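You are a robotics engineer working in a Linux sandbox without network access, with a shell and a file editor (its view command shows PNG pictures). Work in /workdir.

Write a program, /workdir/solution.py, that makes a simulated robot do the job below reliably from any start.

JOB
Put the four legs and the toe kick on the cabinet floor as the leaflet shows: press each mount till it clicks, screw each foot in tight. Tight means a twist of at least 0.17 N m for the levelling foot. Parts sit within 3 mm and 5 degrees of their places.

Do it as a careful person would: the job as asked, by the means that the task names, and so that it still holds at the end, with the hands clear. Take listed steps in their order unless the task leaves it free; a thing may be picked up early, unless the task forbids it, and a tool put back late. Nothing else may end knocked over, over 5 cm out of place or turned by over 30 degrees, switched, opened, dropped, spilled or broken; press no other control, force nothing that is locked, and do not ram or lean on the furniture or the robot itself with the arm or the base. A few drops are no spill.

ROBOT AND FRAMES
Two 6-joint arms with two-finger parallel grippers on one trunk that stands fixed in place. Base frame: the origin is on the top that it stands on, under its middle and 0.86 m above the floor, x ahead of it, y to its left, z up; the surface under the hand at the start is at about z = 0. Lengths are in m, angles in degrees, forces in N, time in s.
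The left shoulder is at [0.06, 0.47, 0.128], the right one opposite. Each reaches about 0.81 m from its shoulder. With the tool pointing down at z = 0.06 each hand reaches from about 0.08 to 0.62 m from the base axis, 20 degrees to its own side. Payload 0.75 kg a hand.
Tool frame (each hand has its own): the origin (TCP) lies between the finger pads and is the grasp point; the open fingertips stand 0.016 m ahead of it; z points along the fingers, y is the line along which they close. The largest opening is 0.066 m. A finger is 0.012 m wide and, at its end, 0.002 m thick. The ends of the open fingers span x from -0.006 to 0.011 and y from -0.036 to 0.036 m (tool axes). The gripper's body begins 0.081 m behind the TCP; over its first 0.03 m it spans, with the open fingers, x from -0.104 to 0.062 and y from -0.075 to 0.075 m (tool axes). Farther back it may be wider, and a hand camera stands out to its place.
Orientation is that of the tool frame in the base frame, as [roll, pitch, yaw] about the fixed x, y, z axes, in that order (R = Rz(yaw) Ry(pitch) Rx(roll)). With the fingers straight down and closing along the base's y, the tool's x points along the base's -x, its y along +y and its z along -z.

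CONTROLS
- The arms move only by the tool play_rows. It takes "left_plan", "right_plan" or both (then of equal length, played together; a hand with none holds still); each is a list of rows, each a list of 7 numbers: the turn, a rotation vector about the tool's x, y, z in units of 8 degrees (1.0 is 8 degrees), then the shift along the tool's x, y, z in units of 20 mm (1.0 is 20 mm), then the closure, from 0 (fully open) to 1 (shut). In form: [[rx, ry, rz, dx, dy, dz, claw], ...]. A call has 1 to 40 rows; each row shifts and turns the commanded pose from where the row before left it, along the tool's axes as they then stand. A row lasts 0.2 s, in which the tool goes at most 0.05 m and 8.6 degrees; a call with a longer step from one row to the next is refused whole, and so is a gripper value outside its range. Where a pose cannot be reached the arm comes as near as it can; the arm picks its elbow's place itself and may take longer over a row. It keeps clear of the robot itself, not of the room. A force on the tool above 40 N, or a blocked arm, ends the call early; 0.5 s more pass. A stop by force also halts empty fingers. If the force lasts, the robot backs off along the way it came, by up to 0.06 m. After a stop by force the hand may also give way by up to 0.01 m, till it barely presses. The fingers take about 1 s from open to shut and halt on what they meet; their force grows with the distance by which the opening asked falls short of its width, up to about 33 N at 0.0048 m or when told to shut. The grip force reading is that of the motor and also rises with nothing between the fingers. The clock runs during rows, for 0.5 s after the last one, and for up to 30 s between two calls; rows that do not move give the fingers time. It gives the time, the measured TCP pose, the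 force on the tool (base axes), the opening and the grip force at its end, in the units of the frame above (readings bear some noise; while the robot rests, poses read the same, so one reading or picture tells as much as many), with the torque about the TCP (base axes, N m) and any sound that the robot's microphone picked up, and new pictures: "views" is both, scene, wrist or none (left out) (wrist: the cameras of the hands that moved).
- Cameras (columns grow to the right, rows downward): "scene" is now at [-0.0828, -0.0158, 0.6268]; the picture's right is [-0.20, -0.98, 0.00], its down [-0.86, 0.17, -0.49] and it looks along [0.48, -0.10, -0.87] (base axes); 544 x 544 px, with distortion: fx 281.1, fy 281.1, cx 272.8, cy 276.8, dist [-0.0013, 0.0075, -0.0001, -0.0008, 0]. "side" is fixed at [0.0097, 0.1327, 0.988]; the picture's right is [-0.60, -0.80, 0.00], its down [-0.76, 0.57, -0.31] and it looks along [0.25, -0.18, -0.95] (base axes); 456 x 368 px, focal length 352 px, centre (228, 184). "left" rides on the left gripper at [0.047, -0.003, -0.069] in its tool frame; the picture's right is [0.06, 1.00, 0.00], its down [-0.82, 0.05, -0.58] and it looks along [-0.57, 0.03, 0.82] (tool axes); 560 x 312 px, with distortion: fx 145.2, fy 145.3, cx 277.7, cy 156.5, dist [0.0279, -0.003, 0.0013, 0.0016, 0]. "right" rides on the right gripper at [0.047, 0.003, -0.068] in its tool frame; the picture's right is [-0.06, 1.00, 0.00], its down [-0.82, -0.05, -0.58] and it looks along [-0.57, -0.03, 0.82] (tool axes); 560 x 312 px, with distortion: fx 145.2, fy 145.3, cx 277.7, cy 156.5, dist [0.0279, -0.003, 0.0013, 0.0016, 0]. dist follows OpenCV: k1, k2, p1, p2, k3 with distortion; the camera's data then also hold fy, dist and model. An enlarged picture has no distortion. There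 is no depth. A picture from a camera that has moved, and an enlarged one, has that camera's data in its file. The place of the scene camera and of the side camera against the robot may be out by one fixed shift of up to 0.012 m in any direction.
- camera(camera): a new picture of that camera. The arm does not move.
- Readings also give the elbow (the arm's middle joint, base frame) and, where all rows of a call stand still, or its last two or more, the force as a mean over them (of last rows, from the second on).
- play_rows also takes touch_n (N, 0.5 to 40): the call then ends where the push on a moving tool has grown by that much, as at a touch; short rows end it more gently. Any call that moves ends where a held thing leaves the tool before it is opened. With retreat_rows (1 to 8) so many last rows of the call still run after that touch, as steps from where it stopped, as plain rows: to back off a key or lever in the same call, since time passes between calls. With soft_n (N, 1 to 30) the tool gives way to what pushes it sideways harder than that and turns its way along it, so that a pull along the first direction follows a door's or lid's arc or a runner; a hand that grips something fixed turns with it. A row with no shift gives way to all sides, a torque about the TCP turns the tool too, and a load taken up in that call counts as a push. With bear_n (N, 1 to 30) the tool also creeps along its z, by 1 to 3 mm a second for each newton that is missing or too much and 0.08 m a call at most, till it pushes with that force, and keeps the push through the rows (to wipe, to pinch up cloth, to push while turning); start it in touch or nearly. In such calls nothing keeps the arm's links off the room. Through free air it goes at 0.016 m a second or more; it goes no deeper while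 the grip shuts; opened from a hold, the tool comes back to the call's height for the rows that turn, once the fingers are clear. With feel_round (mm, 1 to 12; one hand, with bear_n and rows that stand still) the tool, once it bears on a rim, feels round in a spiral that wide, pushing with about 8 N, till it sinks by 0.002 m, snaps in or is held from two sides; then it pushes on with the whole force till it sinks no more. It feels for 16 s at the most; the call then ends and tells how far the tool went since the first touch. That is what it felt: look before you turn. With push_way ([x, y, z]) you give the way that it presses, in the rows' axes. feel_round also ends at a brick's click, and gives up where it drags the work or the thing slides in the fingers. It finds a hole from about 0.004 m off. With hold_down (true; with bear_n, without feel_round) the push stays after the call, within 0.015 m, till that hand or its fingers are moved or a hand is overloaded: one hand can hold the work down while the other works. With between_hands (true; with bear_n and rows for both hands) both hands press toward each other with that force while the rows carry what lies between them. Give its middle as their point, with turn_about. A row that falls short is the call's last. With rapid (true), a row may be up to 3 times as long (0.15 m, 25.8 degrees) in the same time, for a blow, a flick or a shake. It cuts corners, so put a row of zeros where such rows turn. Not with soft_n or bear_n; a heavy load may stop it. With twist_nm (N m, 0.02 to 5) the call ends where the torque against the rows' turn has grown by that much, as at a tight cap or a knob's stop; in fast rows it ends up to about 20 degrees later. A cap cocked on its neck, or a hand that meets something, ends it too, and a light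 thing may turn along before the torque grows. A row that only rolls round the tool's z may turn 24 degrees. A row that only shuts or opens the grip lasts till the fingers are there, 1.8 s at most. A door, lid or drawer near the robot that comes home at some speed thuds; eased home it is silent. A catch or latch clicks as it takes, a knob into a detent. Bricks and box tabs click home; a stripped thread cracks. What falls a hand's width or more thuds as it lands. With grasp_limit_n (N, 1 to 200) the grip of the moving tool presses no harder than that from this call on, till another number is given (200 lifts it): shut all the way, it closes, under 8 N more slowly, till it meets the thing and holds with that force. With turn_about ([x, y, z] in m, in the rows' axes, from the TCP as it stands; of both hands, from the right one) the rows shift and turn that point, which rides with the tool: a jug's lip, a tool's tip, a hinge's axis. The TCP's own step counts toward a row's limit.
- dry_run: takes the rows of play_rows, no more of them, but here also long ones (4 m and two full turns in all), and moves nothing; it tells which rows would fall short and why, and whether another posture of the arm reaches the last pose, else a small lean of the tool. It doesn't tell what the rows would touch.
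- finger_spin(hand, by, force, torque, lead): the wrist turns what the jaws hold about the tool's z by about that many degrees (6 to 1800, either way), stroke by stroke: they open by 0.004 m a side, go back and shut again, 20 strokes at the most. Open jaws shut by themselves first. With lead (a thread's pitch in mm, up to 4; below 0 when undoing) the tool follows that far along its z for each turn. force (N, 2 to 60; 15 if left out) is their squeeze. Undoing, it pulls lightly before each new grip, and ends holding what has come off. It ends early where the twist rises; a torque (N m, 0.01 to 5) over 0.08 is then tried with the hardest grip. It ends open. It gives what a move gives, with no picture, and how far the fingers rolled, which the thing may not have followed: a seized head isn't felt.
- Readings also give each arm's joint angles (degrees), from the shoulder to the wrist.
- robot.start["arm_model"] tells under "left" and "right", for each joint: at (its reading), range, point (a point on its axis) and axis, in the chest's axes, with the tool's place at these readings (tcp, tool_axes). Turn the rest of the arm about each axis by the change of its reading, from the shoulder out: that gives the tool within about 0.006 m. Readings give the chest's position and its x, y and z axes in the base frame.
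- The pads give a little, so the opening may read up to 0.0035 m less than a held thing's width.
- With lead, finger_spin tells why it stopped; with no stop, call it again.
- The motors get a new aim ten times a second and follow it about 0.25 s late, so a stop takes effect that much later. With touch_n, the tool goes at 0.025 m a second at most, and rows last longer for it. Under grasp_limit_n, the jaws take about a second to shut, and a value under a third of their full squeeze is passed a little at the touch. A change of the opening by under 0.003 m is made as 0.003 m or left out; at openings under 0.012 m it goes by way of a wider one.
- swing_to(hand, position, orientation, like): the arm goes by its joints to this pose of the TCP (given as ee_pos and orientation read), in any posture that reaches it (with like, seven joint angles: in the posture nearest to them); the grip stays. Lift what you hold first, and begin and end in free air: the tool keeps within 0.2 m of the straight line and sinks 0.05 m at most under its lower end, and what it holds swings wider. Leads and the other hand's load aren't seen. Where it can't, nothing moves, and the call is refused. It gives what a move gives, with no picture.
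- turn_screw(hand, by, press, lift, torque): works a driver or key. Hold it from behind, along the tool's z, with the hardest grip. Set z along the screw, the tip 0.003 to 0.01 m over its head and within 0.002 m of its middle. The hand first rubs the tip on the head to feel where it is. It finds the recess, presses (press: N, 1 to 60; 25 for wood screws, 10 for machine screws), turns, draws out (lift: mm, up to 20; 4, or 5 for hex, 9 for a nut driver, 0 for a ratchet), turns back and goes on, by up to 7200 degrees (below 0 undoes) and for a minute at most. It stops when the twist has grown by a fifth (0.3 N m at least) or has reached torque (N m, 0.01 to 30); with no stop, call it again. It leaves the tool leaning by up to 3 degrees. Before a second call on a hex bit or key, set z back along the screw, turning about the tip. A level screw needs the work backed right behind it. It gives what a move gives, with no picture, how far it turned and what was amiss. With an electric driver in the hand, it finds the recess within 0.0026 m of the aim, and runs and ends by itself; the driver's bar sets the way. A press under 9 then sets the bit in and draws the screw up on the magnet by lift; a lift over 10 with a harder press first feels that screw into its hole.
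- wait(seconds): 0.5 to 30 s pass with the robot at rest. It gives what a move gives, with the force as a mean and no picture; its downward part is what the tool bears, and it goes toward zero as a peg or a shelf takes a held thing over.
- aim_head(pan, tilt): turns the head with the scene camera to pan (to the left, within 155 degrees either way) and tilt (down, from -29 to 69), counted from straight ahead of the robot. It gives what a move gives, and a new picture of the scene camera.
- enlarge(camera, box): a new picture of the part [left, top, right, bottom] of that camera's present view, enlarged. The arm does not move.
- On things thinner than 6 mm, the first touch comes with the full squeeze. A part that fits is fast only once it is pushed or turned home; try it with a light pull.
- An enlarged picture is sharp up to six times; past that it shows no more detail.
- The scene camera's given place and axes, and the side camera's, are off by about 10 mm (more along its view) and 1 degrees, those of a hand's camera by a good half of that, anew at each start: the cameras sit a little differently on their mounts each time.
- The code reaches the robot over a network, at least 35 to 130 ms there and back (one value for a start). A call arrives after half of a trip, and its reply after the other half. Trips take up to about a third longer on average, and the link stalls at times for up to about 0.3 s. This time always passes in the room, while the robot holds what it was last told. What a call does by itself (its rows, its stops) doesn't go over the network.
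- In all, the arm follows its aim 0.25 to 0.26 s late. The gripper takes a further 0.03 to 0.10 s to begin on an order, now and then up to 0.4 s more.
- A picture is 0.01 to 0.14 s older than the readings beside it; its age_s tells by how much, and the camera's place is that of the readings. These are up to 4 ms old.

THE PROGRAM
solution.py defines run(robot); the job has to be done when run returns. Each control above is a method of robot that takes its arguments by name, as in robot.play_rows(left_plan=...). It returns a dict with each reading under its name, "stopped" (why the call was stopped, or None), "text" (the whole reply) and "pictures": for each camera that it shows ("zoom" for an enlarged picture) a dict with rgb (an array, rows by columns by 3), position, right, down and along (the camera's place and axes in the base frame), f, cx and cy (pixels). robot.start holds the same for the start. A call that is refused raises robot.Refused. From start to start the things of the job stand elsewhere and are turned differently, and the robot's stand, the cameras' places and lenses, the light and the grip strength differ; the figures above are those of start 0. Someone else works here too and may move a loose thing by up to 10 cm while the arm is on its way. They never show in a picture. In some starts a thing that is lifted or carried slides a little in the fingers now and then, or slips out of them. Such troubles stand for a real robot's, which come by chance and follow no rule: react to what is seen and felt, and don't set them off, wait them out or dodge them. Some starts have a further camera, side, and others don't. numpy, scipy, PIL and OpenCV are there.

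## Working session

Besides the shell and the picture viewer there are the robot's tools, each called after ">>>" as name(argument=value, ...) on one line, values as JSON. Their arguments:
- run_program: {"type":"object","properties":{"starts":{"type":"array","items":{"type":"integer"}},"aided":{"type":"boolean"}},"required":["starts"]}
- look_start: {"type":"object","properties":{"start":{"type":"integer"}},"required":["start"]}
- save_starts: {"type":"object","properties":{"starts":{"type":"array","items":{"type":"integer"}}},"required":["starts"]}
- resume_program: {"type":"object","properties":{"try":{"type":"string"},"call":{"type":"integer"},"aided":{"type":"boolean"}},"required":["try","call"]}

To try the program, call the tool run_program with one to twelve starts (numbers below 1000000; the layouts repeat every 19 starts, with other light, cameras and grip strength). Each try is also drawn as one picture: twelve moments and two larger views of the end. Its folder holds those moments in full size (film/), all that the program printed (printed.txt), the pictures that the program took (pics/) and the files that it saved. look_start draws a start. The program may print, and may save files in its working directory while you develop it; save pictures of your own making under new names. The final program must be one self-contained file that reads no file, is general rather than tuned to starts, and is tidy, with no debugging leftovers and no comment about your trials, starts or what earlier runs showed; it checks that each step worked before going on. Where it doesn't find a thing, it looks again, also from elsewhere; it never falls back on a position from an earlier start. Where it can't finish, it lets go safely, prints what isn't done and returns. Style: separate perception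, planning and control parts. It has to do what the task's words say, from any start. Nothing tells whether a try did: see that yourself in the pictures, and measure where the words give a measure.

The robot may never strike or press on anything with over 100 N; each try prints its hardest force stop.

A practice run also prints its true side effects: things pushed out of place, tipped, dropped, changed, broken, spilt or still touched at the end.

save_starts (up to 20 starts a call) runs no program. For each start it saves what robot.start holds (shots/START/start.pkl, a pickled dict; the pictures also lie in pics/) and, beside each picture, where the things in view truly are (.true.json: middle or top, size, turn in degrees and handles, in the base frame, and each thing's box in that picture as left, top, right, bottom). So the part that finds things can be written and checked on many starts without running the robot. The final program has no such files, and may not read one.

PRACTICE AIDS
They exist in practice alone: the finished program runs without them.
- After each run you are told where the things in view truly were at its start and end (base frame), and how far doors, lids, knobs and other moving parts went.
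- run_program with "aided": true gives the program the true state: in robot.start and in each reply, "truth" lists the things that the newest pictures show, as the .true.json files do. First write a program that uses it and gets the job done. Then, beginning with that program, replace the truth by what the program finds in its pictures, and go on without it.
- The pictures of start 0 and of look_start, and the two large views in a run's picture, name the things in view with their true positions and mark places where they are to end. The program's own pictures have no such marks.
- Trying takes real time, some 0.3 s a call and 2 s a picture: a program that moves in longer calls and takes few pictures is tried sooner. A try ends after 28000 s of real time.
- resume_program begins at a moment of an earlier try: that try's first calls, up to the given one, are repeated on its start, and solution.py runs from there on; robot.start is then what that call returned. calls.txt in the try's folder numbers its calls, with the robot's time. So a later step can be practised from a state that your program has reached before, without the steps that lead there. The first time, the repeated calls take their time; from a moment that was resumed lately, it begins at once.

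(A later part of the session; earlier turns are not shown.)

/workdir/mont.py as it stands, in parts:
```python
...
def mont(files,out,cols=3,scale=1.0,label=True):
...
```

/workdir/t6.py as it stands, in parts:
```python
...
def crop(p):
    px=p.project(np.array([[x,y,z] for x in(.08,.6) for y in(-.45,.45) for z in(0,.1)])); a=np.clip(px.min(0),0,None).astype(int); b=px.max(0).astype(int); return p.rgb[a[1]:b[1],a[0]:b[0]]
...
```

>>> run_program(starts=[19,37,53,66])

```text
start 19: the program ran to its end; ended at 1283 s after 962 calls; force stops 0; side effects: none; picture: runs/033_start19/film.png
truly, at the start (base frame, m): cabinet floor panel middle [0.291, -0.09, 0.023], turned -90.0 degrees; leg tube middle [0.36, 0.101, 0.054], turned 120.0 degrees; leg tube middle [0.28, -0.284, 0.054], turned -117.0 degrees; leg tube middle [0.258, 0.117, 0.054], turned -136.0 degrees; leg tube middle [0.341, -0.283, 0.054], turned -33.0 degrees; toe kick middle [0.462, -0.09, 0.054], turned -90.0 degrees; leg mount middle [0.15, 0.121, 0.027], turned -136.0 degrees; levelling foot middle [0.419, 0.107, 0.032], turned -90.0 degrees; leg mount middle [0.203, -0.287, 0.035], turned -90.0 degrees; levelling foot middle [0.419, -0.287, 0.032], turned -90.0 degrees; leg mount middle [0.277, 0.193, 0.036], turned -88.0 degrees; levelling foot middle [0.409, 0.187, 0.03], turned 35.0 degrees; leg mount middle [0.205, -0.364, 0.034], turned 117.0 degrees; levelling foot middle [0.473, -0.348, 0.032], turned -90.0 degrees; plinth legs kit board middle [0.335, -0.09, 0.018], turned -90.0 degrees; plinth legs leaflet middle [0.623, -0.094, 0.133], turned -92.0 degrees
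truly, at the end (base frame, m): cabinet floor panel middle [0.292, -0.09, 0.023], turned -90.0 degrees; leg tube middle [0.338, 0.01, 0.078], turned 103.0 degrees; leg tube middle [0.211, -0.189, 0.078], turned -38.0 degrees; leg tube middle [0.213, 0.011, 0.078], turned -2.0 degrees; leg tube middle [0.336, -0.19, 0.078], turned -23.0 degrees; toe kick middle [0.351, -0.091, 0.072], turned -90.0 degrees; leg mount middle [0.338, 0.01, 0.041], turned -49.0 degrees; levelling foot middle [0.213, 0.011, 0.114], turned 30.0 degrees; leg mount middle [0.211, -0.189, 0.041], turned -96.0 degrees; levelling foot middle [0.336, -0.19, 0.114], turned -87.0 degrees; leg mount middle [0.213, 0.011, 0.041], turned -135.0 degrees; levelling foot middle [0.338, 0.01, 0.114], turned -88.0 degrees; leg mount middle [0.336, -0.19, 0.041], turned 112.0 degrees; levelling foot middle [0.211, -0.189, 0.114], turned 11.0 degrees; bored cabinet door middle [0.325, 0.5, 0.01], turned -90.0 degrees; cup hinge middle [0.567, 0.358, 0.022], turned -92.0 degrees
Trouble: the mount is not where it seemed to be.
Trouble: the tube is not in the fingers.
mount: done
tube: done
toe kick: done
foot: done

start 37: the program ran to its end; ended at 1841 s after 1258 calls; force stops 0; side effects: none; picture: runs/033_start37/film.png
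truly, at the start (base frame, m): cabinet floor panel middle [0.338, 0.07, 0.023], turned -89.0 degrees; leg tube middle [0.348, 0.297, 0.054], turned 174.0 degrees; leg tube middle [0.361, -0.127, 0.054], turned -89.0 degrees; leg tube middle [0.398, 0.337, 0.054], turned 86.0 degrees; leg tube middle [0.385, -0.178, 0.054], turned 123.0 degrees; toe kick middle [0.51, 0.073, 0.054], turned -89.0 degrees; leg mount middle [0.247, 0.265, 0.035], turned -89.0 degrees; levelling foot middle [0.463, 0.269, 0.032], turned -89.0 degrees; leg mount middle [0.183, -0.118, 0.025], turned 50.0 degrees; levelling foot middle [0.538, -0.114, 0.03], turned 101.0 degrees; leg mount middle [0.267, 0.349, 0.036], turned -97.0 degrees; levelling foot middle [0.512, 0.357, 0.033], turned -81.0 degrees; leg mount middle [0.308, -0.189, 0.035], turned -89.0 degrees; levelling foot middle [0.524, -0.185, 0.032], turned -89.0 degrees; plinth legs kit board middle [0.382, 0.071, 0.018], turned -89.0 degrees; plinth legs leaflet middle [0.683, 0.038, 0.133], turned -89.0 degrees
truly, at the end (base frame, m): cabinet floor panel middle [0.279, 0.064, 0.023], turned -76.0 degrees; leg tube middle [0.177, 0.141, 0.078], turned 153.0 degrees; leg tube middle [0.347, -0.022, 0.078], turned 18.0 degrees; leg tube middle [0.298, 0.172, 0.078], turned 67.0 degrees; leg tube middle [0.226, -0.053, 0.078], turned 173.0 degrees; toe kick middle [0.336, 0.079, 0.072], turned -76.0 degrees; leg mount middle [0.298, 0.172, 0.041], turned -74.0 degrees; levelling foot middle [0.298, 0.172, 0.114], turned -102.0 degrees; leg mount middle [0.347, -0.022, 0.041], turned -151.0 degrees; levelling foot middle [0.347, -0.022, 0.114], turned -165.0 degrees; leg mount middle [0.177, 0.141, 0.041], turned -111.0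 degrees; levelling foot middle [0.413, 0.391, 0.037], turned -68.0 degrees; leg mount middle [0.226, -0.053, 0.041], turned -70.0 degrees; levelling foot middle [0.226, -0.053, 0.114], turned -21.0 degrees; bored cabinet door middle [0.375, 0.65, 0.01], turned -90.0 degrees; plinth legs kit board middle [0.331, 0.088, 0.018], turned -80.0 degrees
Trouble: the tube is not in the fingers.
Trouble: the hand met something on its way.
Trouble: the toe kick sticks.
Trouble: the hand met something on its way.
Trouble: the hand met something on its way.
Trouble: the foot is not in the fingers.
Trouble: the foot is not in the fingers.
Trouble: the foot is not in the fingers.
Trouble: the foot is not in the fingers.
Trouble: the foot is not in the fingers.
Trouble: the foot is not where it seemed to be.
Trouble: the foot is not in the fingers.
Trouble: the fingers missed the foot.
Trouble: the foot is not in the fingers.
Trouble: the foot is not where it seemed to be.
Trouble: the foot is not in the fingers.
mount: done
tube: done
toe kick: done
foot: 1 not fitted

start 53: the program ran to its end; ended at 1402 s after 997 calls; force stops 0; side effects: none; picture: runs/033_start53/film.png
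truly, at the start (base frame, m): cabinet floor panel middle [0.291, -0.04, 0.023], turned -90.0 degrees; leg tube middle [0.287, 0.152, 0.054], turned 133.0 degrees; leg tube middle [0.486, -0.239, 0.054], turned -74.0 degrees; leg tube middle [0.365, 0.218, 0.054], turned -90.0 degrees; leg tube middle [0.318, -0.313, 0.054], turned -117.0 degrees; toe kick middle [0.462, -0.04, 0.054], turned -90.0 degrees; leg mount middle [0.146, 0.192, 0.02], turned -155.0 degrees; levelling foot middle [0.419, 0.157, 0.032], turned -90.0 degrees; leg mount middle [0.18, -0.281, 0.034], turned -178.0 degrees; levelling foot middle [0.419, -0.237, 0.032], turned -90.0 degrees; leg mount middle [0.276, 0.295, 0.02], turned -69.0 degrees; levelling foot middle [0.519, 0.215, 0.023], turned 145.0 degrees; leg mount middle [0.257, -0.298, 0.035], turned -90.0 degrees; levelling foot middle [0.491, -0.324, 0.033], turned -30.0 degrees; plinth legs kit board middle [0.335, -0.04, 0.018], turned -90.0 degrees; plinth legs leaflet middle [0.635, -0.04, 0.133], turned -90.0 degrees
truly, at the end (base frame, m): cabinet floor panel middle [0.288, -0.04, 0.023], turned -90.0 degrees; leg tube middle [0.334, 0.06, 0.078], turned 140.0 degrees; leg tube middle [0.333, -0.141, 0.078], turned 54.0 degrees; leg tube middle [0.209, 0.06, 0.078], turned -149.0 degrees; leg tube middle [0.208, -0.139, 0.078], turned 91.0 degrees; toe kick middle [0.348, -0.04, 0.072], turned -90.0 degrees; leg mount middle [0.209, 0.06, 0.041], turned -160.0 degrees; levelling foot middle [0.209, 0.06, 0.114], turned -140.0 degrees; leg mount middle [0.208, -0.14, 0.041], turned 164.0 degrees; levelling foot middle [0.333, -0.141, 0.114], turned 37.0 degrees; leg mount middle [0.334, 0.059, 0.041], turned -50.0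 degrees; levelling foot middle [0.209, -0.138, 0.115], turned -41.0 degrees; leg mount middle [0.333, -0.141, 0.041], turned -98.0 degrees; levelling foot middle [0.566, -0.337, 0.016], turned 173.0 degrees; bored cabinet door middle [0.325, 0.55, 0.01], turned -90.0 degrees; cup hinge middle [0.567, 0.408, 0.022], turned -92.0 degrees
Trouble: the foot is not in the fingers.
Trouble: the foot is not where it seemed to be.
Trouble: no grasp of the foot was found.
Trouble: no grasp of the foot was found.
Trouble: no grasp of the foot was found.
Trouble: no grasp of the foot was found.
Trouble: no grasp of the foot was found.
Trouble: no grasp of the foot was found.
Trouble: no grasp of the foot was found.
Trouble: no grasp of the foot was found.
Trouble: no grasp of the foot was found.
Trouble: no grasp of the foot was found.
Trouble: no grasp of the foot was found.
mount: done
tube: done
toe kick: done
foot: 1 not fitted

start 66: the program ran to its end; ended at 1901 s after 1404 calls; force stops 0; side effects: none; picture: runs/033_start66/film.png
truly, at the start (base frame, m): cabinet floor panel middle [0.216, 0.028, 0.023], turned 178.0 degrees; leg tube middle [0.441, 0.111, 0.054], turned 173.0 degrees; leg tube middle [0.515, -0.135, 0.054], turned -48.0 degrees; leg tube middle [0.584, 0.24, 0.042], turned -68.0 degrees; leg tube middle [0.412, 0.035, 0.054], turned 12.0 degrees; toe kick middle [0.512, 0.06, 0.054], turned -90.0 degrees; leg mount middle [0.26, 0.206, 0.034], turned 71.0 degrees; levelling foot middle [0.436, 0.248, 0.031], turned -107.0 degrees; leg mount middle [0.218, -0.19, 0.034], turned -54.0 degrees; levelling foot middle [0.424, -0.112, 0.03], turned 31.0 degrees; leg mount middle [0.351, 0.335, 0.034], turned -119.0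 degrees; levelling foot middle [0.499, 0.386, 0.017], turned 138.0 degrees; leg mount middle [0.406, -0.207, 0.034], turned -80.0 degrees; levelling foot middle [0.523, -0.198, 0.032], turned -90.0 degrees; plinth legs kit board middle [0.385, 0.06, 0.018], turned -90.0 degrees; plinth legs leaflet middle [0.685, 0.06, 0.133], turned -90.0 degrees
truly, at the end (base frame, m): cabinet floor panel middle [0.318, 0.104, 0.023], turned 179.0 degrees; leg tube middle [0.219, 0.186, 0.078], turned 158.0 degrees; leg tube middle [0.217, 0.061, 0.078], turned -149.0 degrees; leg tube middle [0.417, 0.058, 0.078], turned -105.0 degrees; leg tube middle [0.419, 0.183, 0.078], turned -7.0 degrees; toe kick middle [0.317, 0.045, 0.072], turned 179.0 degrees; leg mount middle [0.419, 0.183, 0.04], turned 67.0 degrees; levelling foot middle [0.419, 0.183, 0.114], turned -165.0 degrees; leg mount middle [0.417, 0.058, 0.04], turned -59.0 degrees; levelling foot middle [0.217, 0.061, 0.114], turned -46.0 degrees; leg mount middle [0.219, 0.186, 0.04], turned -165.0 degrees; levelling foot middle [0.219, 0.186, 0.114], turned 157.0 degrees; leg mount middle [0.217, 0.061, 0.04], turned -70.0 degrees; levelling foot middle [0.417, 0.058, 0.114], turned 146.0 degrees; bored cabinet door middle [0.375, 0.65, 0.01], turned -90.0 degrees
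Trouble: the hand met something on its way.
Trouble: the hand met something on its way.
Trouble: the hand met something on its way.
Trouble: the hand met something on its way.
Trouble: the hand met something on its way.
Trouble: the hand met something on its way.
Trouble: the toe kick is not where it seemed to be.
Trouble: the foot is not in its seat.
Trouble: the foot would not go in.
mount: done
tube: done
toe kick: done
foot: done
```

```bash
cd /workdir && cp -r src src_033; ls runs/033_start37 | head; head -c 1500 runs/033_start37/calls.txt; grep -n -i -E "left the|leaves|slip|thud|fell" runs/033_start*/calls.txt | head -40
```

```text
calls.txt
film
film.png
pics
printed.txt
solution.py
1 3.4 s play_rows
2 8.2 s play_rows
3 9.3 s aim_head
4 9.5 s enlarge
5 9.6 s enlarge
6 9.7 s enlarge
7 9.8 s enlarge
8 9.9 s enlarge
9 10.0 s enlarge
10 10.1 s enlarge
11 10.3 s enlarge
12 28.1 s play_rows
13 28.2 s enlarge
14 28.3 s enlarge
15 32.3 s play_rows
16 32.4 s enlarge
17 32.5 s enlarge
18 35.1 s play_rows
19 35.4 s enlarge
20 35.5 s enlarge
21 39.1 s play_rows
22 39.2 s enlarge
23 39.3 s enlarge
24 43.0 s play_rows
25 43.0 s enlarge
26 43.1 s enlarge
27 46.0 s play_rows
28 46.0 s enlarge
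29 46.1 s enlarge
30 49.6 s play_rows
31 49.7 s enlarge
32 49.8 s enlarge
33 59.4 s play_rows
34 64.5 s play_rows
35 64.5 s enlarge
36 64.7 s enlarge
37 68.7 s play_rows
38 68.8 s enlarge
39 68.9 s enlarge
40 71.1 s play_rows
41 71.2 s enlarge
42 71.3 s enlarge
43 75.9 s play_rows
44 76.0 s enlarge
45 76.1 s enlarge
46 80.7 s play_rows
47 80.8 s enlarge
48 80.9 s enlarge
49 83.2 s play_rows
50 83.2 s enlarge
51 83.3 s enlarge
52 86.7 s play_rows
53 86.8 s enlarge
54 86.9 s enlarge
55 98.9 s play_rows
56 101.5 s play_rows
57 101.6 s enlarge
58 103.9 s play_rows
59 104.0 s enlarge
60 105.4 s play_rows
61 106.6 s play_rows
62 107.8 s play_rows
63 109.1 s play_rows
64 110.3 s play_rows
65 112.1 s play_rows
66 112.2 s enlarge
67 116.0 s play_rows
68 116.1 s enlarge
69 116.2 s enlarge
70 116.4 s enlarge
71 118.0 s play_rows
72 118.1 s enlarge
73 119.1 s play_rows
74 120.2 s play_rows
75 121.2 s play_rows
76 122.2 s play_rows
77 123.2 s play_rows
78 124.2 s play_rows
79 125.2 s play_rows
```

View /workdir/runs/033_start37/film.png

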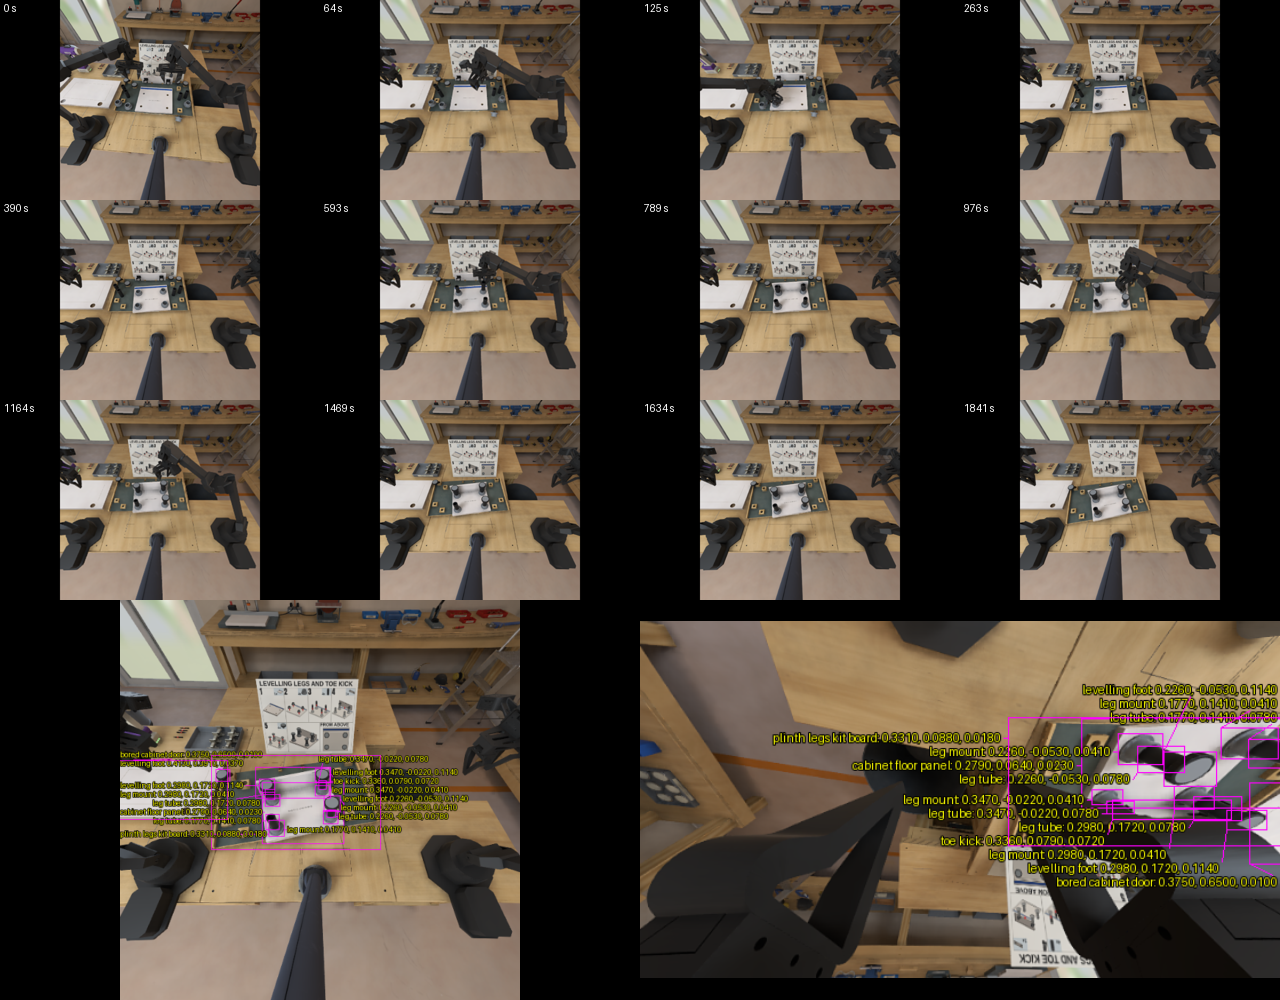

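View /workdir/runs/033_start53/film.png

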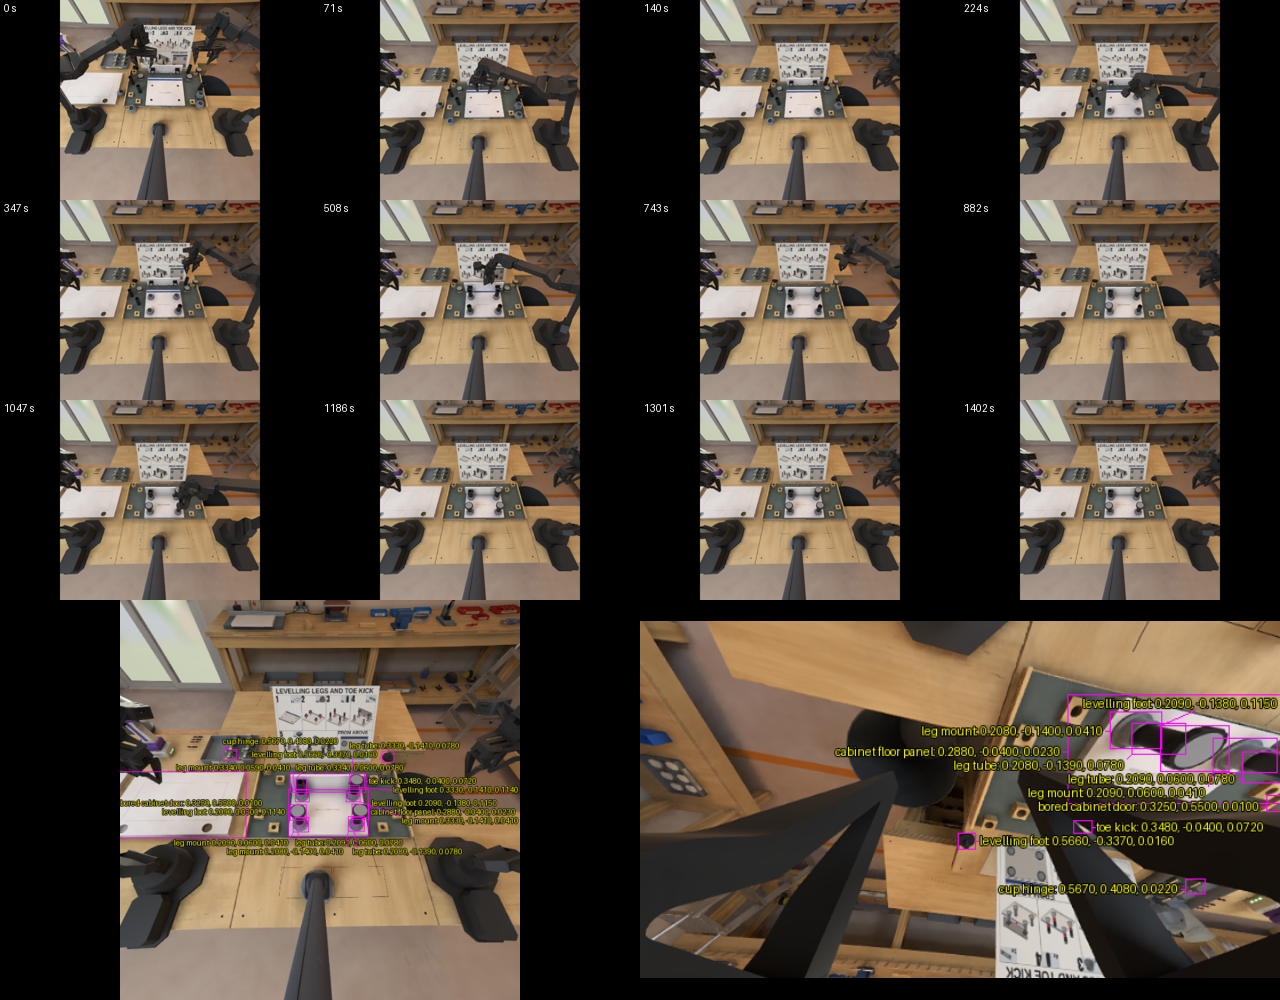

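```bash
cd /workdir && grep -H Trouble runs/03[12]_start*/printed.txt | sed 's/.printed.txt//' | sort | uniq -c; grep -n -i -E "left the|slid" runs/03[12]_start*/log.txt | head; ls runs/033_start53/pics | wc -l; ls runs/033_start53/pics | tail -5; df -h /workdir | tail -1
```

```text
      1 runs/031_start10:Trouble: the seat of the toe kick cannot be made out.
      1 runs/031_start15:Trouble: the cabinet floor is not where it was.
      5 runs/031_start15:Trouble: the foot is not in its seat.
      1 runs/031_start15:Trouble: the foot is not where it was.
      1 runs/031_start15:Trouble: the right arm did not get where it should.
      1 runs/031_start15:Trouble: the tube is not in its seat.
      2 runs/031_start15:Trouble: the tube is not where it was.
      1 runs/031_start17:Trouble: the foot is not where it was.
      7 runs/031_start18:Trouble: no grasp of the mount was found.
      2 runs/031_start18:Trouble: the mount is not where it was.
      1 runs/031_start3:Trouble: the cabinet floor is not where it was.
      1 runs/031_start3:Trouble: the foot is not in its seat.
      1 runs/031_start4:Trouble: no grasp of the foot was found.
      1 runs/031_start5:Trouble: the seat of the toe kick cannot be made out.
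      3 runs/031_start6:Trouble: the foot is not where it was.
      7 runs/031_start6:Trouble: the right arm did not get where it should.
      9 runs/031_start9:Trouble: the tube is not where it was.
      1 runs/032_start16:Trouble: the hand met something on its way.
      2 runs/032_start18:Trouble: the foot is not where it seemed to be.
      5 runs/032_start18:Trouble: the foot sticks.
      1 runs/032_start4:Trouble: no grasp of the foot was found.
      1 runs/032_start4:Trouble: the hand met something on its way.
      1 runs/032_start6:Trouble: the foot is not in its seat.
      1 runs/032_start9:Trouble: the foot is not in its seat.
      1 runs/032_start9:Trouble: the mount is not where it seemed to be.
720
997_zoom.png
998_zoom.json
998_zoom.png
999_zoom.json
999_zoom.png
/dev/vda        252G  8.2G   74G  11% /
```

```bash
cd /workdir && for k in 19 37 53 66; do echo $k: $(grep aim_head runs/033_start$k/calls.txt | awk '{printf "%s(%ds) ", $1,$2}'); done; cat mont.py; cat lg.sh
```

```text
19: 3(7s) 140(208s) 231(322s) 255(350s) 446(552s) 512(620s) 954(1282s)
37: 3(9s) 171(263s) 263(389s) 423(563s) 482(625s) 508(654s) 544(716s) 609(789s) 827(1105s) 891(1188s) 997(1373s) 1027(1429s) 1054(1468s) 1083(1516s) 1110(1565s) 1124(1584s) 1152(1634s) 1180(1692s) 1215(1760s) 1231(1789s)
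53: 3(8s) 217(295s) 405(482s) 463(537s) 616(750s) 716(893s) 858(1130s) 872(1159s) 886(1185s) 900(1216s) 914(1247s) 928(1277s) 942(1301s) 956(1321s) 970(1354s) 984(1376s)
66: 3(9s) 217(314s) 306(420s) 514(648s) 553(699s) 576(732s) 594(763s) 617(802s) 640(839s) 663(876s) 693(921s) 767(1012s) 853(1138s) 1260(1714s) 1396(1900s)
import sys
from PIL import Image, ImageDraw
def mont(files,out,cols=3,scale=1.0,label=True):
    ims=[Image.open(f).convert('RGB') for f in files]
    ims=[im.resize((int(im.width*scale),int(im.height*scale)),Image.LANCZOS) if scale!=1 else im for im in ims]
    w=max(i.width for i in ims);h=max(i.height for i in ims)
    rows=(len(ims)+cols-1)//cols
    W=Image.new('RGB',(w*cols,h*rows))
    d=ImageDraw.Draw(W)
    for i,im in enumerate(ims):
        W.paste(im,((i%cols)*w,(i//cols)*h))
        if label: d.text(((i%cols)*w+3,(i//cols)*h+3),files[i].split('/')[-1],fill=(255,255,0))
    W.save(out)
if __name__=='__main__':
    mont(sys.argv[4:],sys.argv[1],int(sys.argv[2]),float(sys.argv[3]))
# lg.sh run from to [all]  : log lines between call numbers
awk -v a=$2 -v b=$3 '$1>=a && $1<=b' runs/$1/log.txt | if [ -z "$4" ]; then grep -v '  \. [lr] '; else cat; fi | sed 's/  */ /g; s/ cpu 0\.[0-9]//' | cut -c1-${W:-200}
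```

```bash
cd /workdir && cat > pp.py <<'E'
# pp.py RUN a b [cols scale]: montage of the program's pictures between call numbers (skips survey tiles)
import sys,os,re,glob
from mont import mont
run,a,b=sys.argv[1],int(sys.argv[2]),int(sys.argv[3])
calls=[l.split() for l in open(f'runs/{run}/calls.txt')]
skip=set(); on=False
for c in calls:
    if c[3]=='aim_head': on=True
    elif c[3]!='enlarge': on=False
    elif on: skip.add(int(c[0]))
fs=sorted(glob.glob(f'runs/{run}/pics/*.png'),key=lambda f:int(os.path.basename(f).split('_')[0]))
n=lambda f:int(os.path.basename(f).split('_')[0])
off=int(os.environ.get('OFF',0))
fs=[f for f in fs if a<=n(f)-off<=b and n(f)-off not in skip]
print(len(fs),[n(f) for f in fs])
mont(fs,'view/a.png',int(sys.argv[4]) if len(sys.argv)>4 else 4,float(sys.argv[5]) if len(sys.argv)>5 else .6)
E
ls runs/033_start37/pics | sort -n | head -20 | tr '\n' ' '; sed -n 225,264p runs/033_start37/calls.txt | tr '\n' ';'; python pp.py 033_start37 235 264
```

```text
000_left.json 000_left.png 000_right.json 000_right.png 000_scene.json 000_scene.png 000_side.json 000_side.png 004_scene.json 004_scene.png 005_zoom.json 005_zoom.png 006_zoom.json 006_zoom.png 007_zoom.json 007_zoom.png 008_zoom.json 008_zoom.png 009_zoom.json 009_zoom.png 225 341.2 s enlarge;226 345.2 s play_rows;227 345.3 s enlarge;228 346.7 s play_rows;229 347.9 s play_rows;230 349.1 s play_rows;231 350.1 s play_rows;232 351.8 s play_rows;233 353.0 s play_rows;234 354.8 s play_rows;235 354.9 s enlarge;236 361.8 s play_rows;237 362.0 s enlarge;238 362.1 s enlarge;239 362.2 s enlarge;240 364.3 s play_rows;241 364.4 s enlarge;242 365.4 s play_rows;243 366.4 s play_rows;244 367.4 s play_rows;245 368.6 s play_rows;246 369.6 s play_rows;247 370.6 s play_rows;248 371.6 s play_rows;249 372.6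 s play_rows;250 373.6 s play_rows;251 374.6 s play_rows;252 375.6 s play_rows;253 376.6 s play_rows;254 377.7 s play_rows;255 378.6 s play_rows;256 378.7 s enlarge;257 379.8 s play_rows;258 381.0 s play_rows;259 383.0 s play_rows;260 383.1 s enlarge;261 383.2 s enlarge;262 388.7 s play_rows;263 389.8 s aim_head;264 389.9 s enlarge;6 [243, 247, 248, 252, 255, 258]
```

View /workdir/view/a.png

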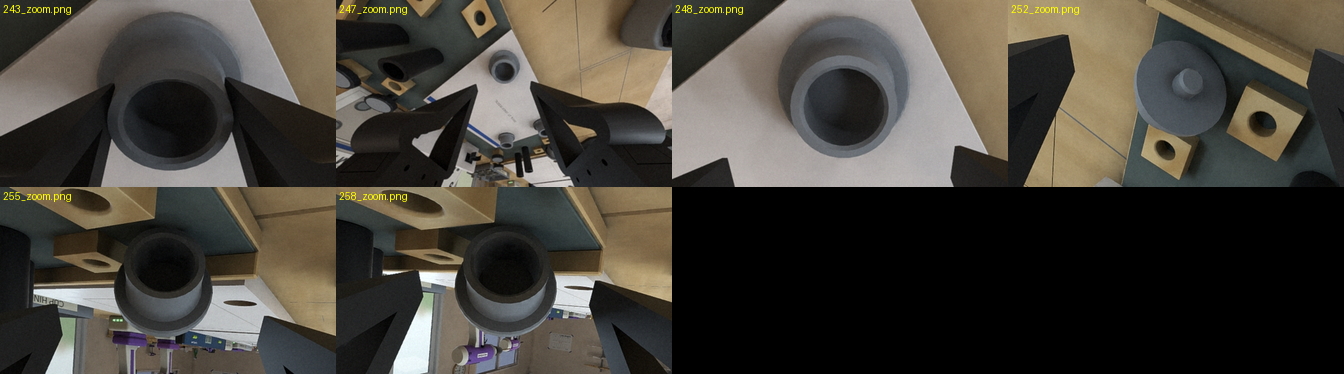

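```bash
cd /workdir && cat > pp.py <<'E'
# pp.py RUN a b [cols scale]: montage of the program's pictures between call numbers (skips survey tiles)
import sys,os,re,glob
from PIL import Image, ImageDraw
run,a,b=sys.argv[1],int(sys.argv[2]),int(sys.argv[3])
calls=[l.split() for l in open(f'runs/{run}/calls.txt')]
fs=sorted((f for f in glob.glob(f'runs/{run}/pics/*.png') if not os.path.basename(f).startswith('000')),key=lambda f:int(os.path.basename(f).split('_')[0]))
L=[]; on=False; it=iter(fs)
for c in calls:
    if c[3]=='aim_head': on=True; f=next(it); L.append((int(c[0]),c[1],f))
    elif c[3] in('enlarge','camera'):
        f=next(it,None)
        if not on and f: L.append((int(c[0]),c[1],f))
    else: on=False
L=[x for x in L if a<=x[0]<=b]
cols=int(sys.argv[4]) if len(sys.argv)>4 else 4; s=float(sys.argv[5]) if len(sys.argv)>5 else .6
w,h=int(560*s),int(312*s); W=Image.new('RGB',(w*cols,h*((len(L)+cols-1)//cols))); d=ImageDraw.Draw(W)
for i,(n,t,f) in enumerate(L):
    im=Image.open(f).convert('RGB').point(lambda v:int(255*(v/255)**.7))
    if 'scene' in f: im=im.crop((130,120,420,282))
    W.paste(im.resize((w,h),Image.LANCZOS),((i%cols)*w,(i//cols)*h)); d.text(((i%cols)*w+3,(i//cols)*h+3),f'{n} {t}s {os.path.basename(f)}',fill=(255,255,0))
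W.save('view/a.png'); print(len(L))
E
sed -n 395,424p runs/033_start37/calls.txt | tr '\n' ';';  python pp.py 033_start37 390 424
```

```text
395 529.2 s play_rows;396 530.2 s play_rows;397 531.2 s play_rows;398 532.2 s play_rows;399 533.2 s play_rows;400 534.2 s play_rows;401 535.2 s play_rows;402 536.2 s play_rows;403 537.2 s play_rows;404 537.3 s enlarge;405 538.5 s play_rows;406 540.5 s play_rows;407 542.5 s play_rows;408 542.6 s enlarge;409 542.8 s enlarge;410 545.2 s play_rows;411 545.3 s enlarge;412 547.0 s play_rows;413 547.0 s enlarge;414 548.3 s play_rows;415 549.5 s play_rows;416 550.7 s play_rows;417 551.9 s play_rows;418 553.1 s play_rows;419 555.1 s play_rows;420 556.2 s play_rows;421 558.1 s play_rows;422 562.2 s play_rows;423 563.2 s aim_head;424 563.4 s enlarge;6
```

View /workdir/view/a.png

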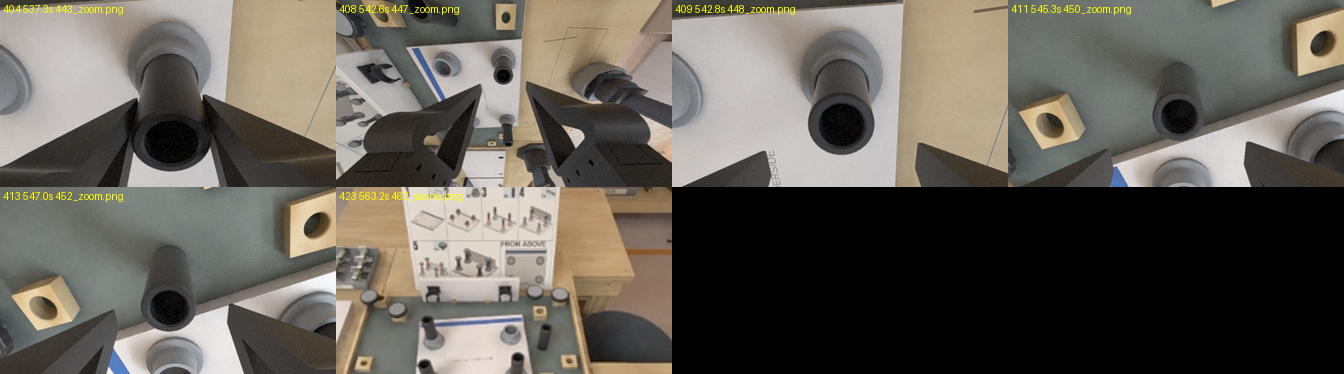

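```bash
cd /workdir && grep -n "work_loose\|sticks" runs/032_start18/log.txt | tail -12 | cut -c1-150; grep -n "work_loose" runs/032_start15/log.txt | tail -4 | cut -c1-150; python pp.py 033_start53 690 716; sed -n 690,716p runs/033_start53/calls.txt | tr '\n' ';'
```

```text
1209: 789 1027.7   work_loose right foot@[ 554. -106.   29.]/0° 
1380: 902 1193.9   work_loose left foot@[523. 365.  31.]/0° 
1390: 908 1207.5   !! TROUBLE the foot sticks
1429: 930 1244.2   work_loose left foot@[524. 365.  32.]/0° 
1439: 936 1257.9   !! TROUBLE the foot sticks
1477: 958 1291.2   work_loose left foot@[525. 364.  32.]/1° 
1487: 964 1304.8   !! TROUBLE the foot sticks
1528: 987 1344.2   work_loose left foot@[525. 364.  34.]/0° 
1538: 993 1357.8   !! TROUBLE the foot sticks
1578:1015 1394.2   work_loose left foot@[527. 362.  35.]/3° 
1589:1022 1409.0   !! TROUBLE the foot sticks
1694:1113 1581.3   work_loose left foot@[528. 361.  37.]/5° 
986: 649  755.4   work_loose right foot@[ 472. -324.   29.]/6° 
1205: 796  971.0   work_loose left foot@[402. 153.  31.]/0° 
1394: 916 1149.3   work_loose left foot@[506. 214.  22.]/69° 
1440: 940 1194.5   work_loose left foot@[296. 182.  30.]/49° 
7
690 852.7 s play_rows;691 852.7 s enlarge;692 854.5 s play_rows;693 856.1 s play_rows;694 859.3 s play_rows;695 860.3 s play_rows;696 861.2 s play_rows;697 863.0 s play_rows;698 863.0 s enlarge;699 864.1 s play_rows;700 865.8 s play_rows;701 867.4 s play_rows;702 868.7 s play_rows;703 869.6 s play_rows;704 870.6 s play_rows;705 871.5 s play_rows;706 871.6 s enlarge;707 873.7 s play_rows;708 873.8 s enlarge;709 873.8 s enlarge;710 881.6 s play_rows;711 885.4 s play_rows;712 885.4 s enlarge;713 886.8 s play_rows;714 888.5 s play_rows;715 892.1 s play_rows;716 893.1 s aim_head;
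```

View /workdir/view/a.png

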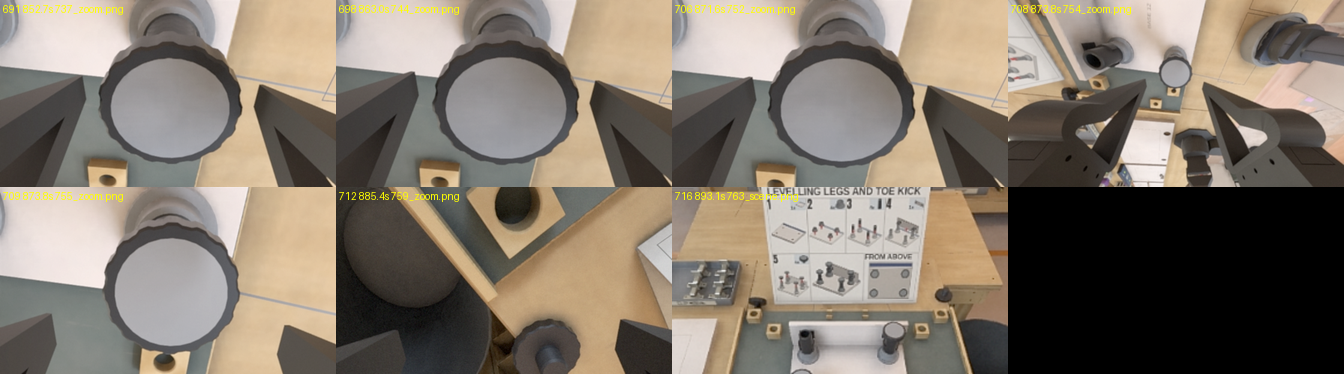

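```bash
cd /workdir && python pp.py 033_start53 596 616 3 .8; sed -n 596,616p runs/033_start53/calls.txt | tr '\n' ';'; echo; W=170 sh lg.sh 032_start15 643 654 all;  W=170 sh lg.sh 032_start18 897 910 all; W=170 sh lg.sh 032_start18 1108 1118 all
```

```text
5
596 708.6 s enlarge;597 709.0 s enlarge;598 713.0 s play_rows;599 713.0 s enlarge;600 715.0 s play_rows;601 715.0 s enlarge;602 716.6 s play_rows;603 717.8 s play_rows;604 718.9 s play_rows;605 720.6 s play_rows;606 721.7 s play_rows;607 722.9 s play_rows;608 723.8 s play_rows;609 729.2 s play_rows;610 730.2 s play_rows;611 738.8 s play_rows;612 740.5 s play_rows;613 741.5 s play_rows;614 743.4 s play_rows;615 749.4 s play_rows;616 750.4 s aim_head;
 643 748.3 LOC at_loose foot share 0.68/79 at [ 474.4 -324.1 31.5] tilt 0.1 d [ 1. -0.1 0.8] 0.1° TRUE [ 491. -323. 32.] tilt 5 yaw -29.0 err [-16.6 -1.1 -0.5]
 643 748.3 LOC at_loose foot share 0.86/100 at [ 473.4 -323.9 31.1] tilt 5.4 d [0.1 0.1 0.4] 0.8° TRUE [ 491. -323. 32.] tilt 5 yaw -29.0 err [-17.6 -0.9 -0.9]
 643 748.3 close_in right [ 475.6 -324.5 53. ]/5°/-34 
 643 748.3 approach [ 475.6 -324.5 53. ]/5°/-34 [0.004, -0.001, 0.035] 3 0.001 
 644 749.9 . r 3 [ 477.3 -327.3 73.8] 5.8° q6 -132 F [2.7 0.1 2.2] tz 0.21 gap 65.9 
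 645 750.9 . r 2 [ 476.9 -324.3 66.9] 5.8° q6 -131 F [0.5 0. 3.1] tz 0.07 gap 65.9 
 646 752.0 . r 3 [ 476. -323. 53.1] 5.9° q6 -131 F [2.4 0. 2.5] tz -0.11 gap 65.9 
 647 753.0 . r 2 [ 475.4 -323. 52.3] 5.9° q6 -132 F [ 3.8 1.3 -0.1] tz -0.04 gap 65.9 
 648 753.9 . r 2 [ 474.9 -323.8 51.6] 6.1° q6 -132 F [6.1 2.6 0. ] tz -0.04 gap 65.9 
 648 753.9 grip 0 
 649 755.4 . r 1 [ 474.4 -324. 50.8] 6.1° q6 -131 F [7.4 0.8 1. ] tz 0.04 gap 50.1 
 649 755.4 work_loose right foot@[ 472. -324. 29.]/6° 
 650 756.5 . r 3 [ 472.5 -323.6 51.1] 0.2° q6 -129 F [13.3 4.8 -1.2] tz -0.11 gap 50.1 
 651 758.0 . r 4 [ 466.3 -327. 57.6] 2.7° q6 -128 F [ -0.5 -0.5 -19.1] tz -0.16 gap 50.4 
 652 758.9 . r 2 [ 469.3 -325.8 53.3] 0.8° q6 -129 F [ 8.8 1.9 -9.4] tz -0.13 gap 50.4 
 652 758.9 wriggle [ 471.3 -323.3 73. ]/0°/-33 
 653 767.3 . r 39 [ 475.9 -316.8 89.1] 2.9° q6 -129 F [-0.1 1.1 -5.1] tz -0.13 gap 50.2 
 653 767.3 withdraw right [0.0, 0.0, 0.04] 
 654 768.8 . r 5 [ 476.5 -316.4 129.3] 2.9° q6 -129 F [-0.1 0.5 -4.4] tz -0.07 gap 50.2 
 897 1188.6 . l 4 [522.6 367. 88.5] 0.1° q6 39 F [ 1.7 -0.2 2.8] tz -0.09 gap 65.8 
 898 1188.6 LOC at_loose foot share 0.87/99 at [523.3 364.3 30.6] tilt 0.3 d [-0.1 -0.6 -0.2] 0.3° TRUE [512. 357. 32.] tilt 2 yaw -78.0 err [11.3 7.3 -1.4]
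 898 1188.6 close_in left [523.3 364.4 52.6]/0°/131 
 898 1188.6 approach [523.3 364.4 52.6]/0°/131 [-0.0, 0.0, 0.035] 3 0.001 
 899 1190.0 . l 3 [523.5 362.7 75.4] 0.7° q6 38 F [ 1.7 -0.4 4. ] tz -0.12 gap 65.8 
 900 1191.2 . l 3 [523.6 364.5 63.6] 0.1° q6 39 F [ 1.8 -0.8 3. ] tz 0.13 gap 65.8 
 901 1192.4 . l 3 [523. 365. 53.5] 0.2° q6 39 F [1.5 0.4 3.4] tz -0.08 gap 65.8 
 901 1192.4 grip 0 
 902 1193.9 . l 1 [522.7 364.9 53.3] 0.2° q6 39 F [-0.2 0.5 3.5] tz -0.06 gap 50.0 
 902 1193.9 work_loose left foot@[523. 365. 31.]/0° 
 903 1195.1 . l 3 [517.3 367.6 58.1] 2.2° q6 38 F [ -6.6 1.7 -19.4] tz 0.06 gap 50.0 
 904 1196.1 . l 2 [521.7 365.4 53.9] 0.4° q6 39 F [ 8.2 -0.8 -9.6] tz 0.15 gap 50.0 
 904 1196.1 wriggle [522.7 364.9 73.3]/0°/131 
 905 1204.5 . l 39 [520.7 365.8 61.6] 1.2° q6 39 F [ -5.1 1.6 -20.2] tz -0.02 gap 50.0 
 906 1205.5 . l 2 [523.1 365.1 54.9] 0.4° q6 39 F [ 8.4 -0.2 -12.9] tz -0.07 gap 50.0 
 906 1205.5 relax 
 907 1206.5 . l 2 [523.1 365. 54.9] 0.5° q6 39 F [ 3.2 -0.8 -2.8] tz 0.04 gap 50.0 
 907 1206.5 grip 0.066 
 908 1207.5 . l 1 [522.6 365.7 55.2] 0.5° q6 39 F [ 0.4 -0.8 -1.6] tz 0.0 gap 66.1 
 908 1207.5 !! TROUBLE the foot sticks
 908 1207.5 back_off 
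 908 1207.5 relax 
 909 1208.5 . l 2 [522.6 365.7 55.3] 0.5° q6 39 F [ 2. -1.3 0. ] tz 0.03 gap 66.1 
 909 1208.5 withdraw left [-0.0, 0.0, 0.05] 
 910 1210.3 . l 6 [521. 367.6 104.5] 0.6° q6 38 F [-1.1 0.5 -4.3] tz -0.08 gap 66.1 
 910 1210.3 take_stock foot 
1108 1575.3 . l 4 [530.9 364.9 95. ] 5.6° q6 -92 F [2. 0.5 3.5] tz -0.1 gap 66.1 
1109 1575.3 LOC at_loose foot share 0.68/78 at [528.7 363.6 36.9] tilt 0.2 d [ 0.4 0.9 -0.4] 0.2° TRUE [516. 355. 39.] tilt 6 yaw -78.0 err [12.7 8.6 -2.1]
1109 1575.3 LOC at_loose foot share 0.83/96 at [528.2 362.8 37.6] tilt 6.1 d [-0. 0.1 0.4] 0.6° TRUE [516. 355. 39.] tilt 6 yaw -78.0 err [12.2 7.8 -1.4]
1109 1575.3 close_in left [529.2 364.7 59.5]/5°/-94 
1109 1575.3 approach [529.2 364.7 59.5]/5°/-94 [0.002, 0.003, 0.035] 3 0.001 
1110 1577.2 . l 3 [530. 366.1 82.4] 5.9° q6 -91 F [ 2.6 -1.6 2.6] tz 0.04 gap 66.1 
1111 1578.4 . l 3 [530.8 368.3 71.4] 5.4° q6 -91 F [ 1.4 -0.7 2.7] tz 0.08 gap 66.1 
1112 1579.6 . l 3 [529.7 363.9 60.2] 5.7° q6 -91 F [ 1.1 -0.2 2.6] tz -0.06 gap 66.1 
1112 1579.6 grip 0 
1113 1581.3 . l 1 [529. 363. 58.9] 5.9° q6 -91 F [7.5 0. 7.2] tz -0.08 gap 50.0 
1113 1581.3 work_loose left foot@[528. 361. 37.]/5° 
1114 1582.5 . l 3 [527.7 362.2 59.1] 0.1° q6 -96 F [13. -2.6 -2.6] tz 0.05 gap 50.0 
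1115 1583.9 . l 4 [521.9 365.3 63.4] 2.5° q6 -96 F [ -3.1 1. -20.9] tz 0.34 gap 50.0 
1116 1584.9 . l 2 [528. 362.1 62.2] 0.3° q6 -96 F [ 12.6 -0.3 -16.9] tz 0.16 gap 50.0 
1116 1584.9 wriggle [527.5 360.3 81.1]/0°/-94 
1117 1593.3 . l 39 [531.5 351.7 99.5] 2.7° q6 -96 F [-8.3 3. -2.3] tz -0.1 gap 50.0 
1117 1593.3 withdraw left [0.0, 0.0, 0.04] 
1118 1595.1 . l 6 [531.8 351.8 141. ] 2.8° q6 -96 F [-1.3 1. -4.2] tz -0.09 gap 50.0 
```

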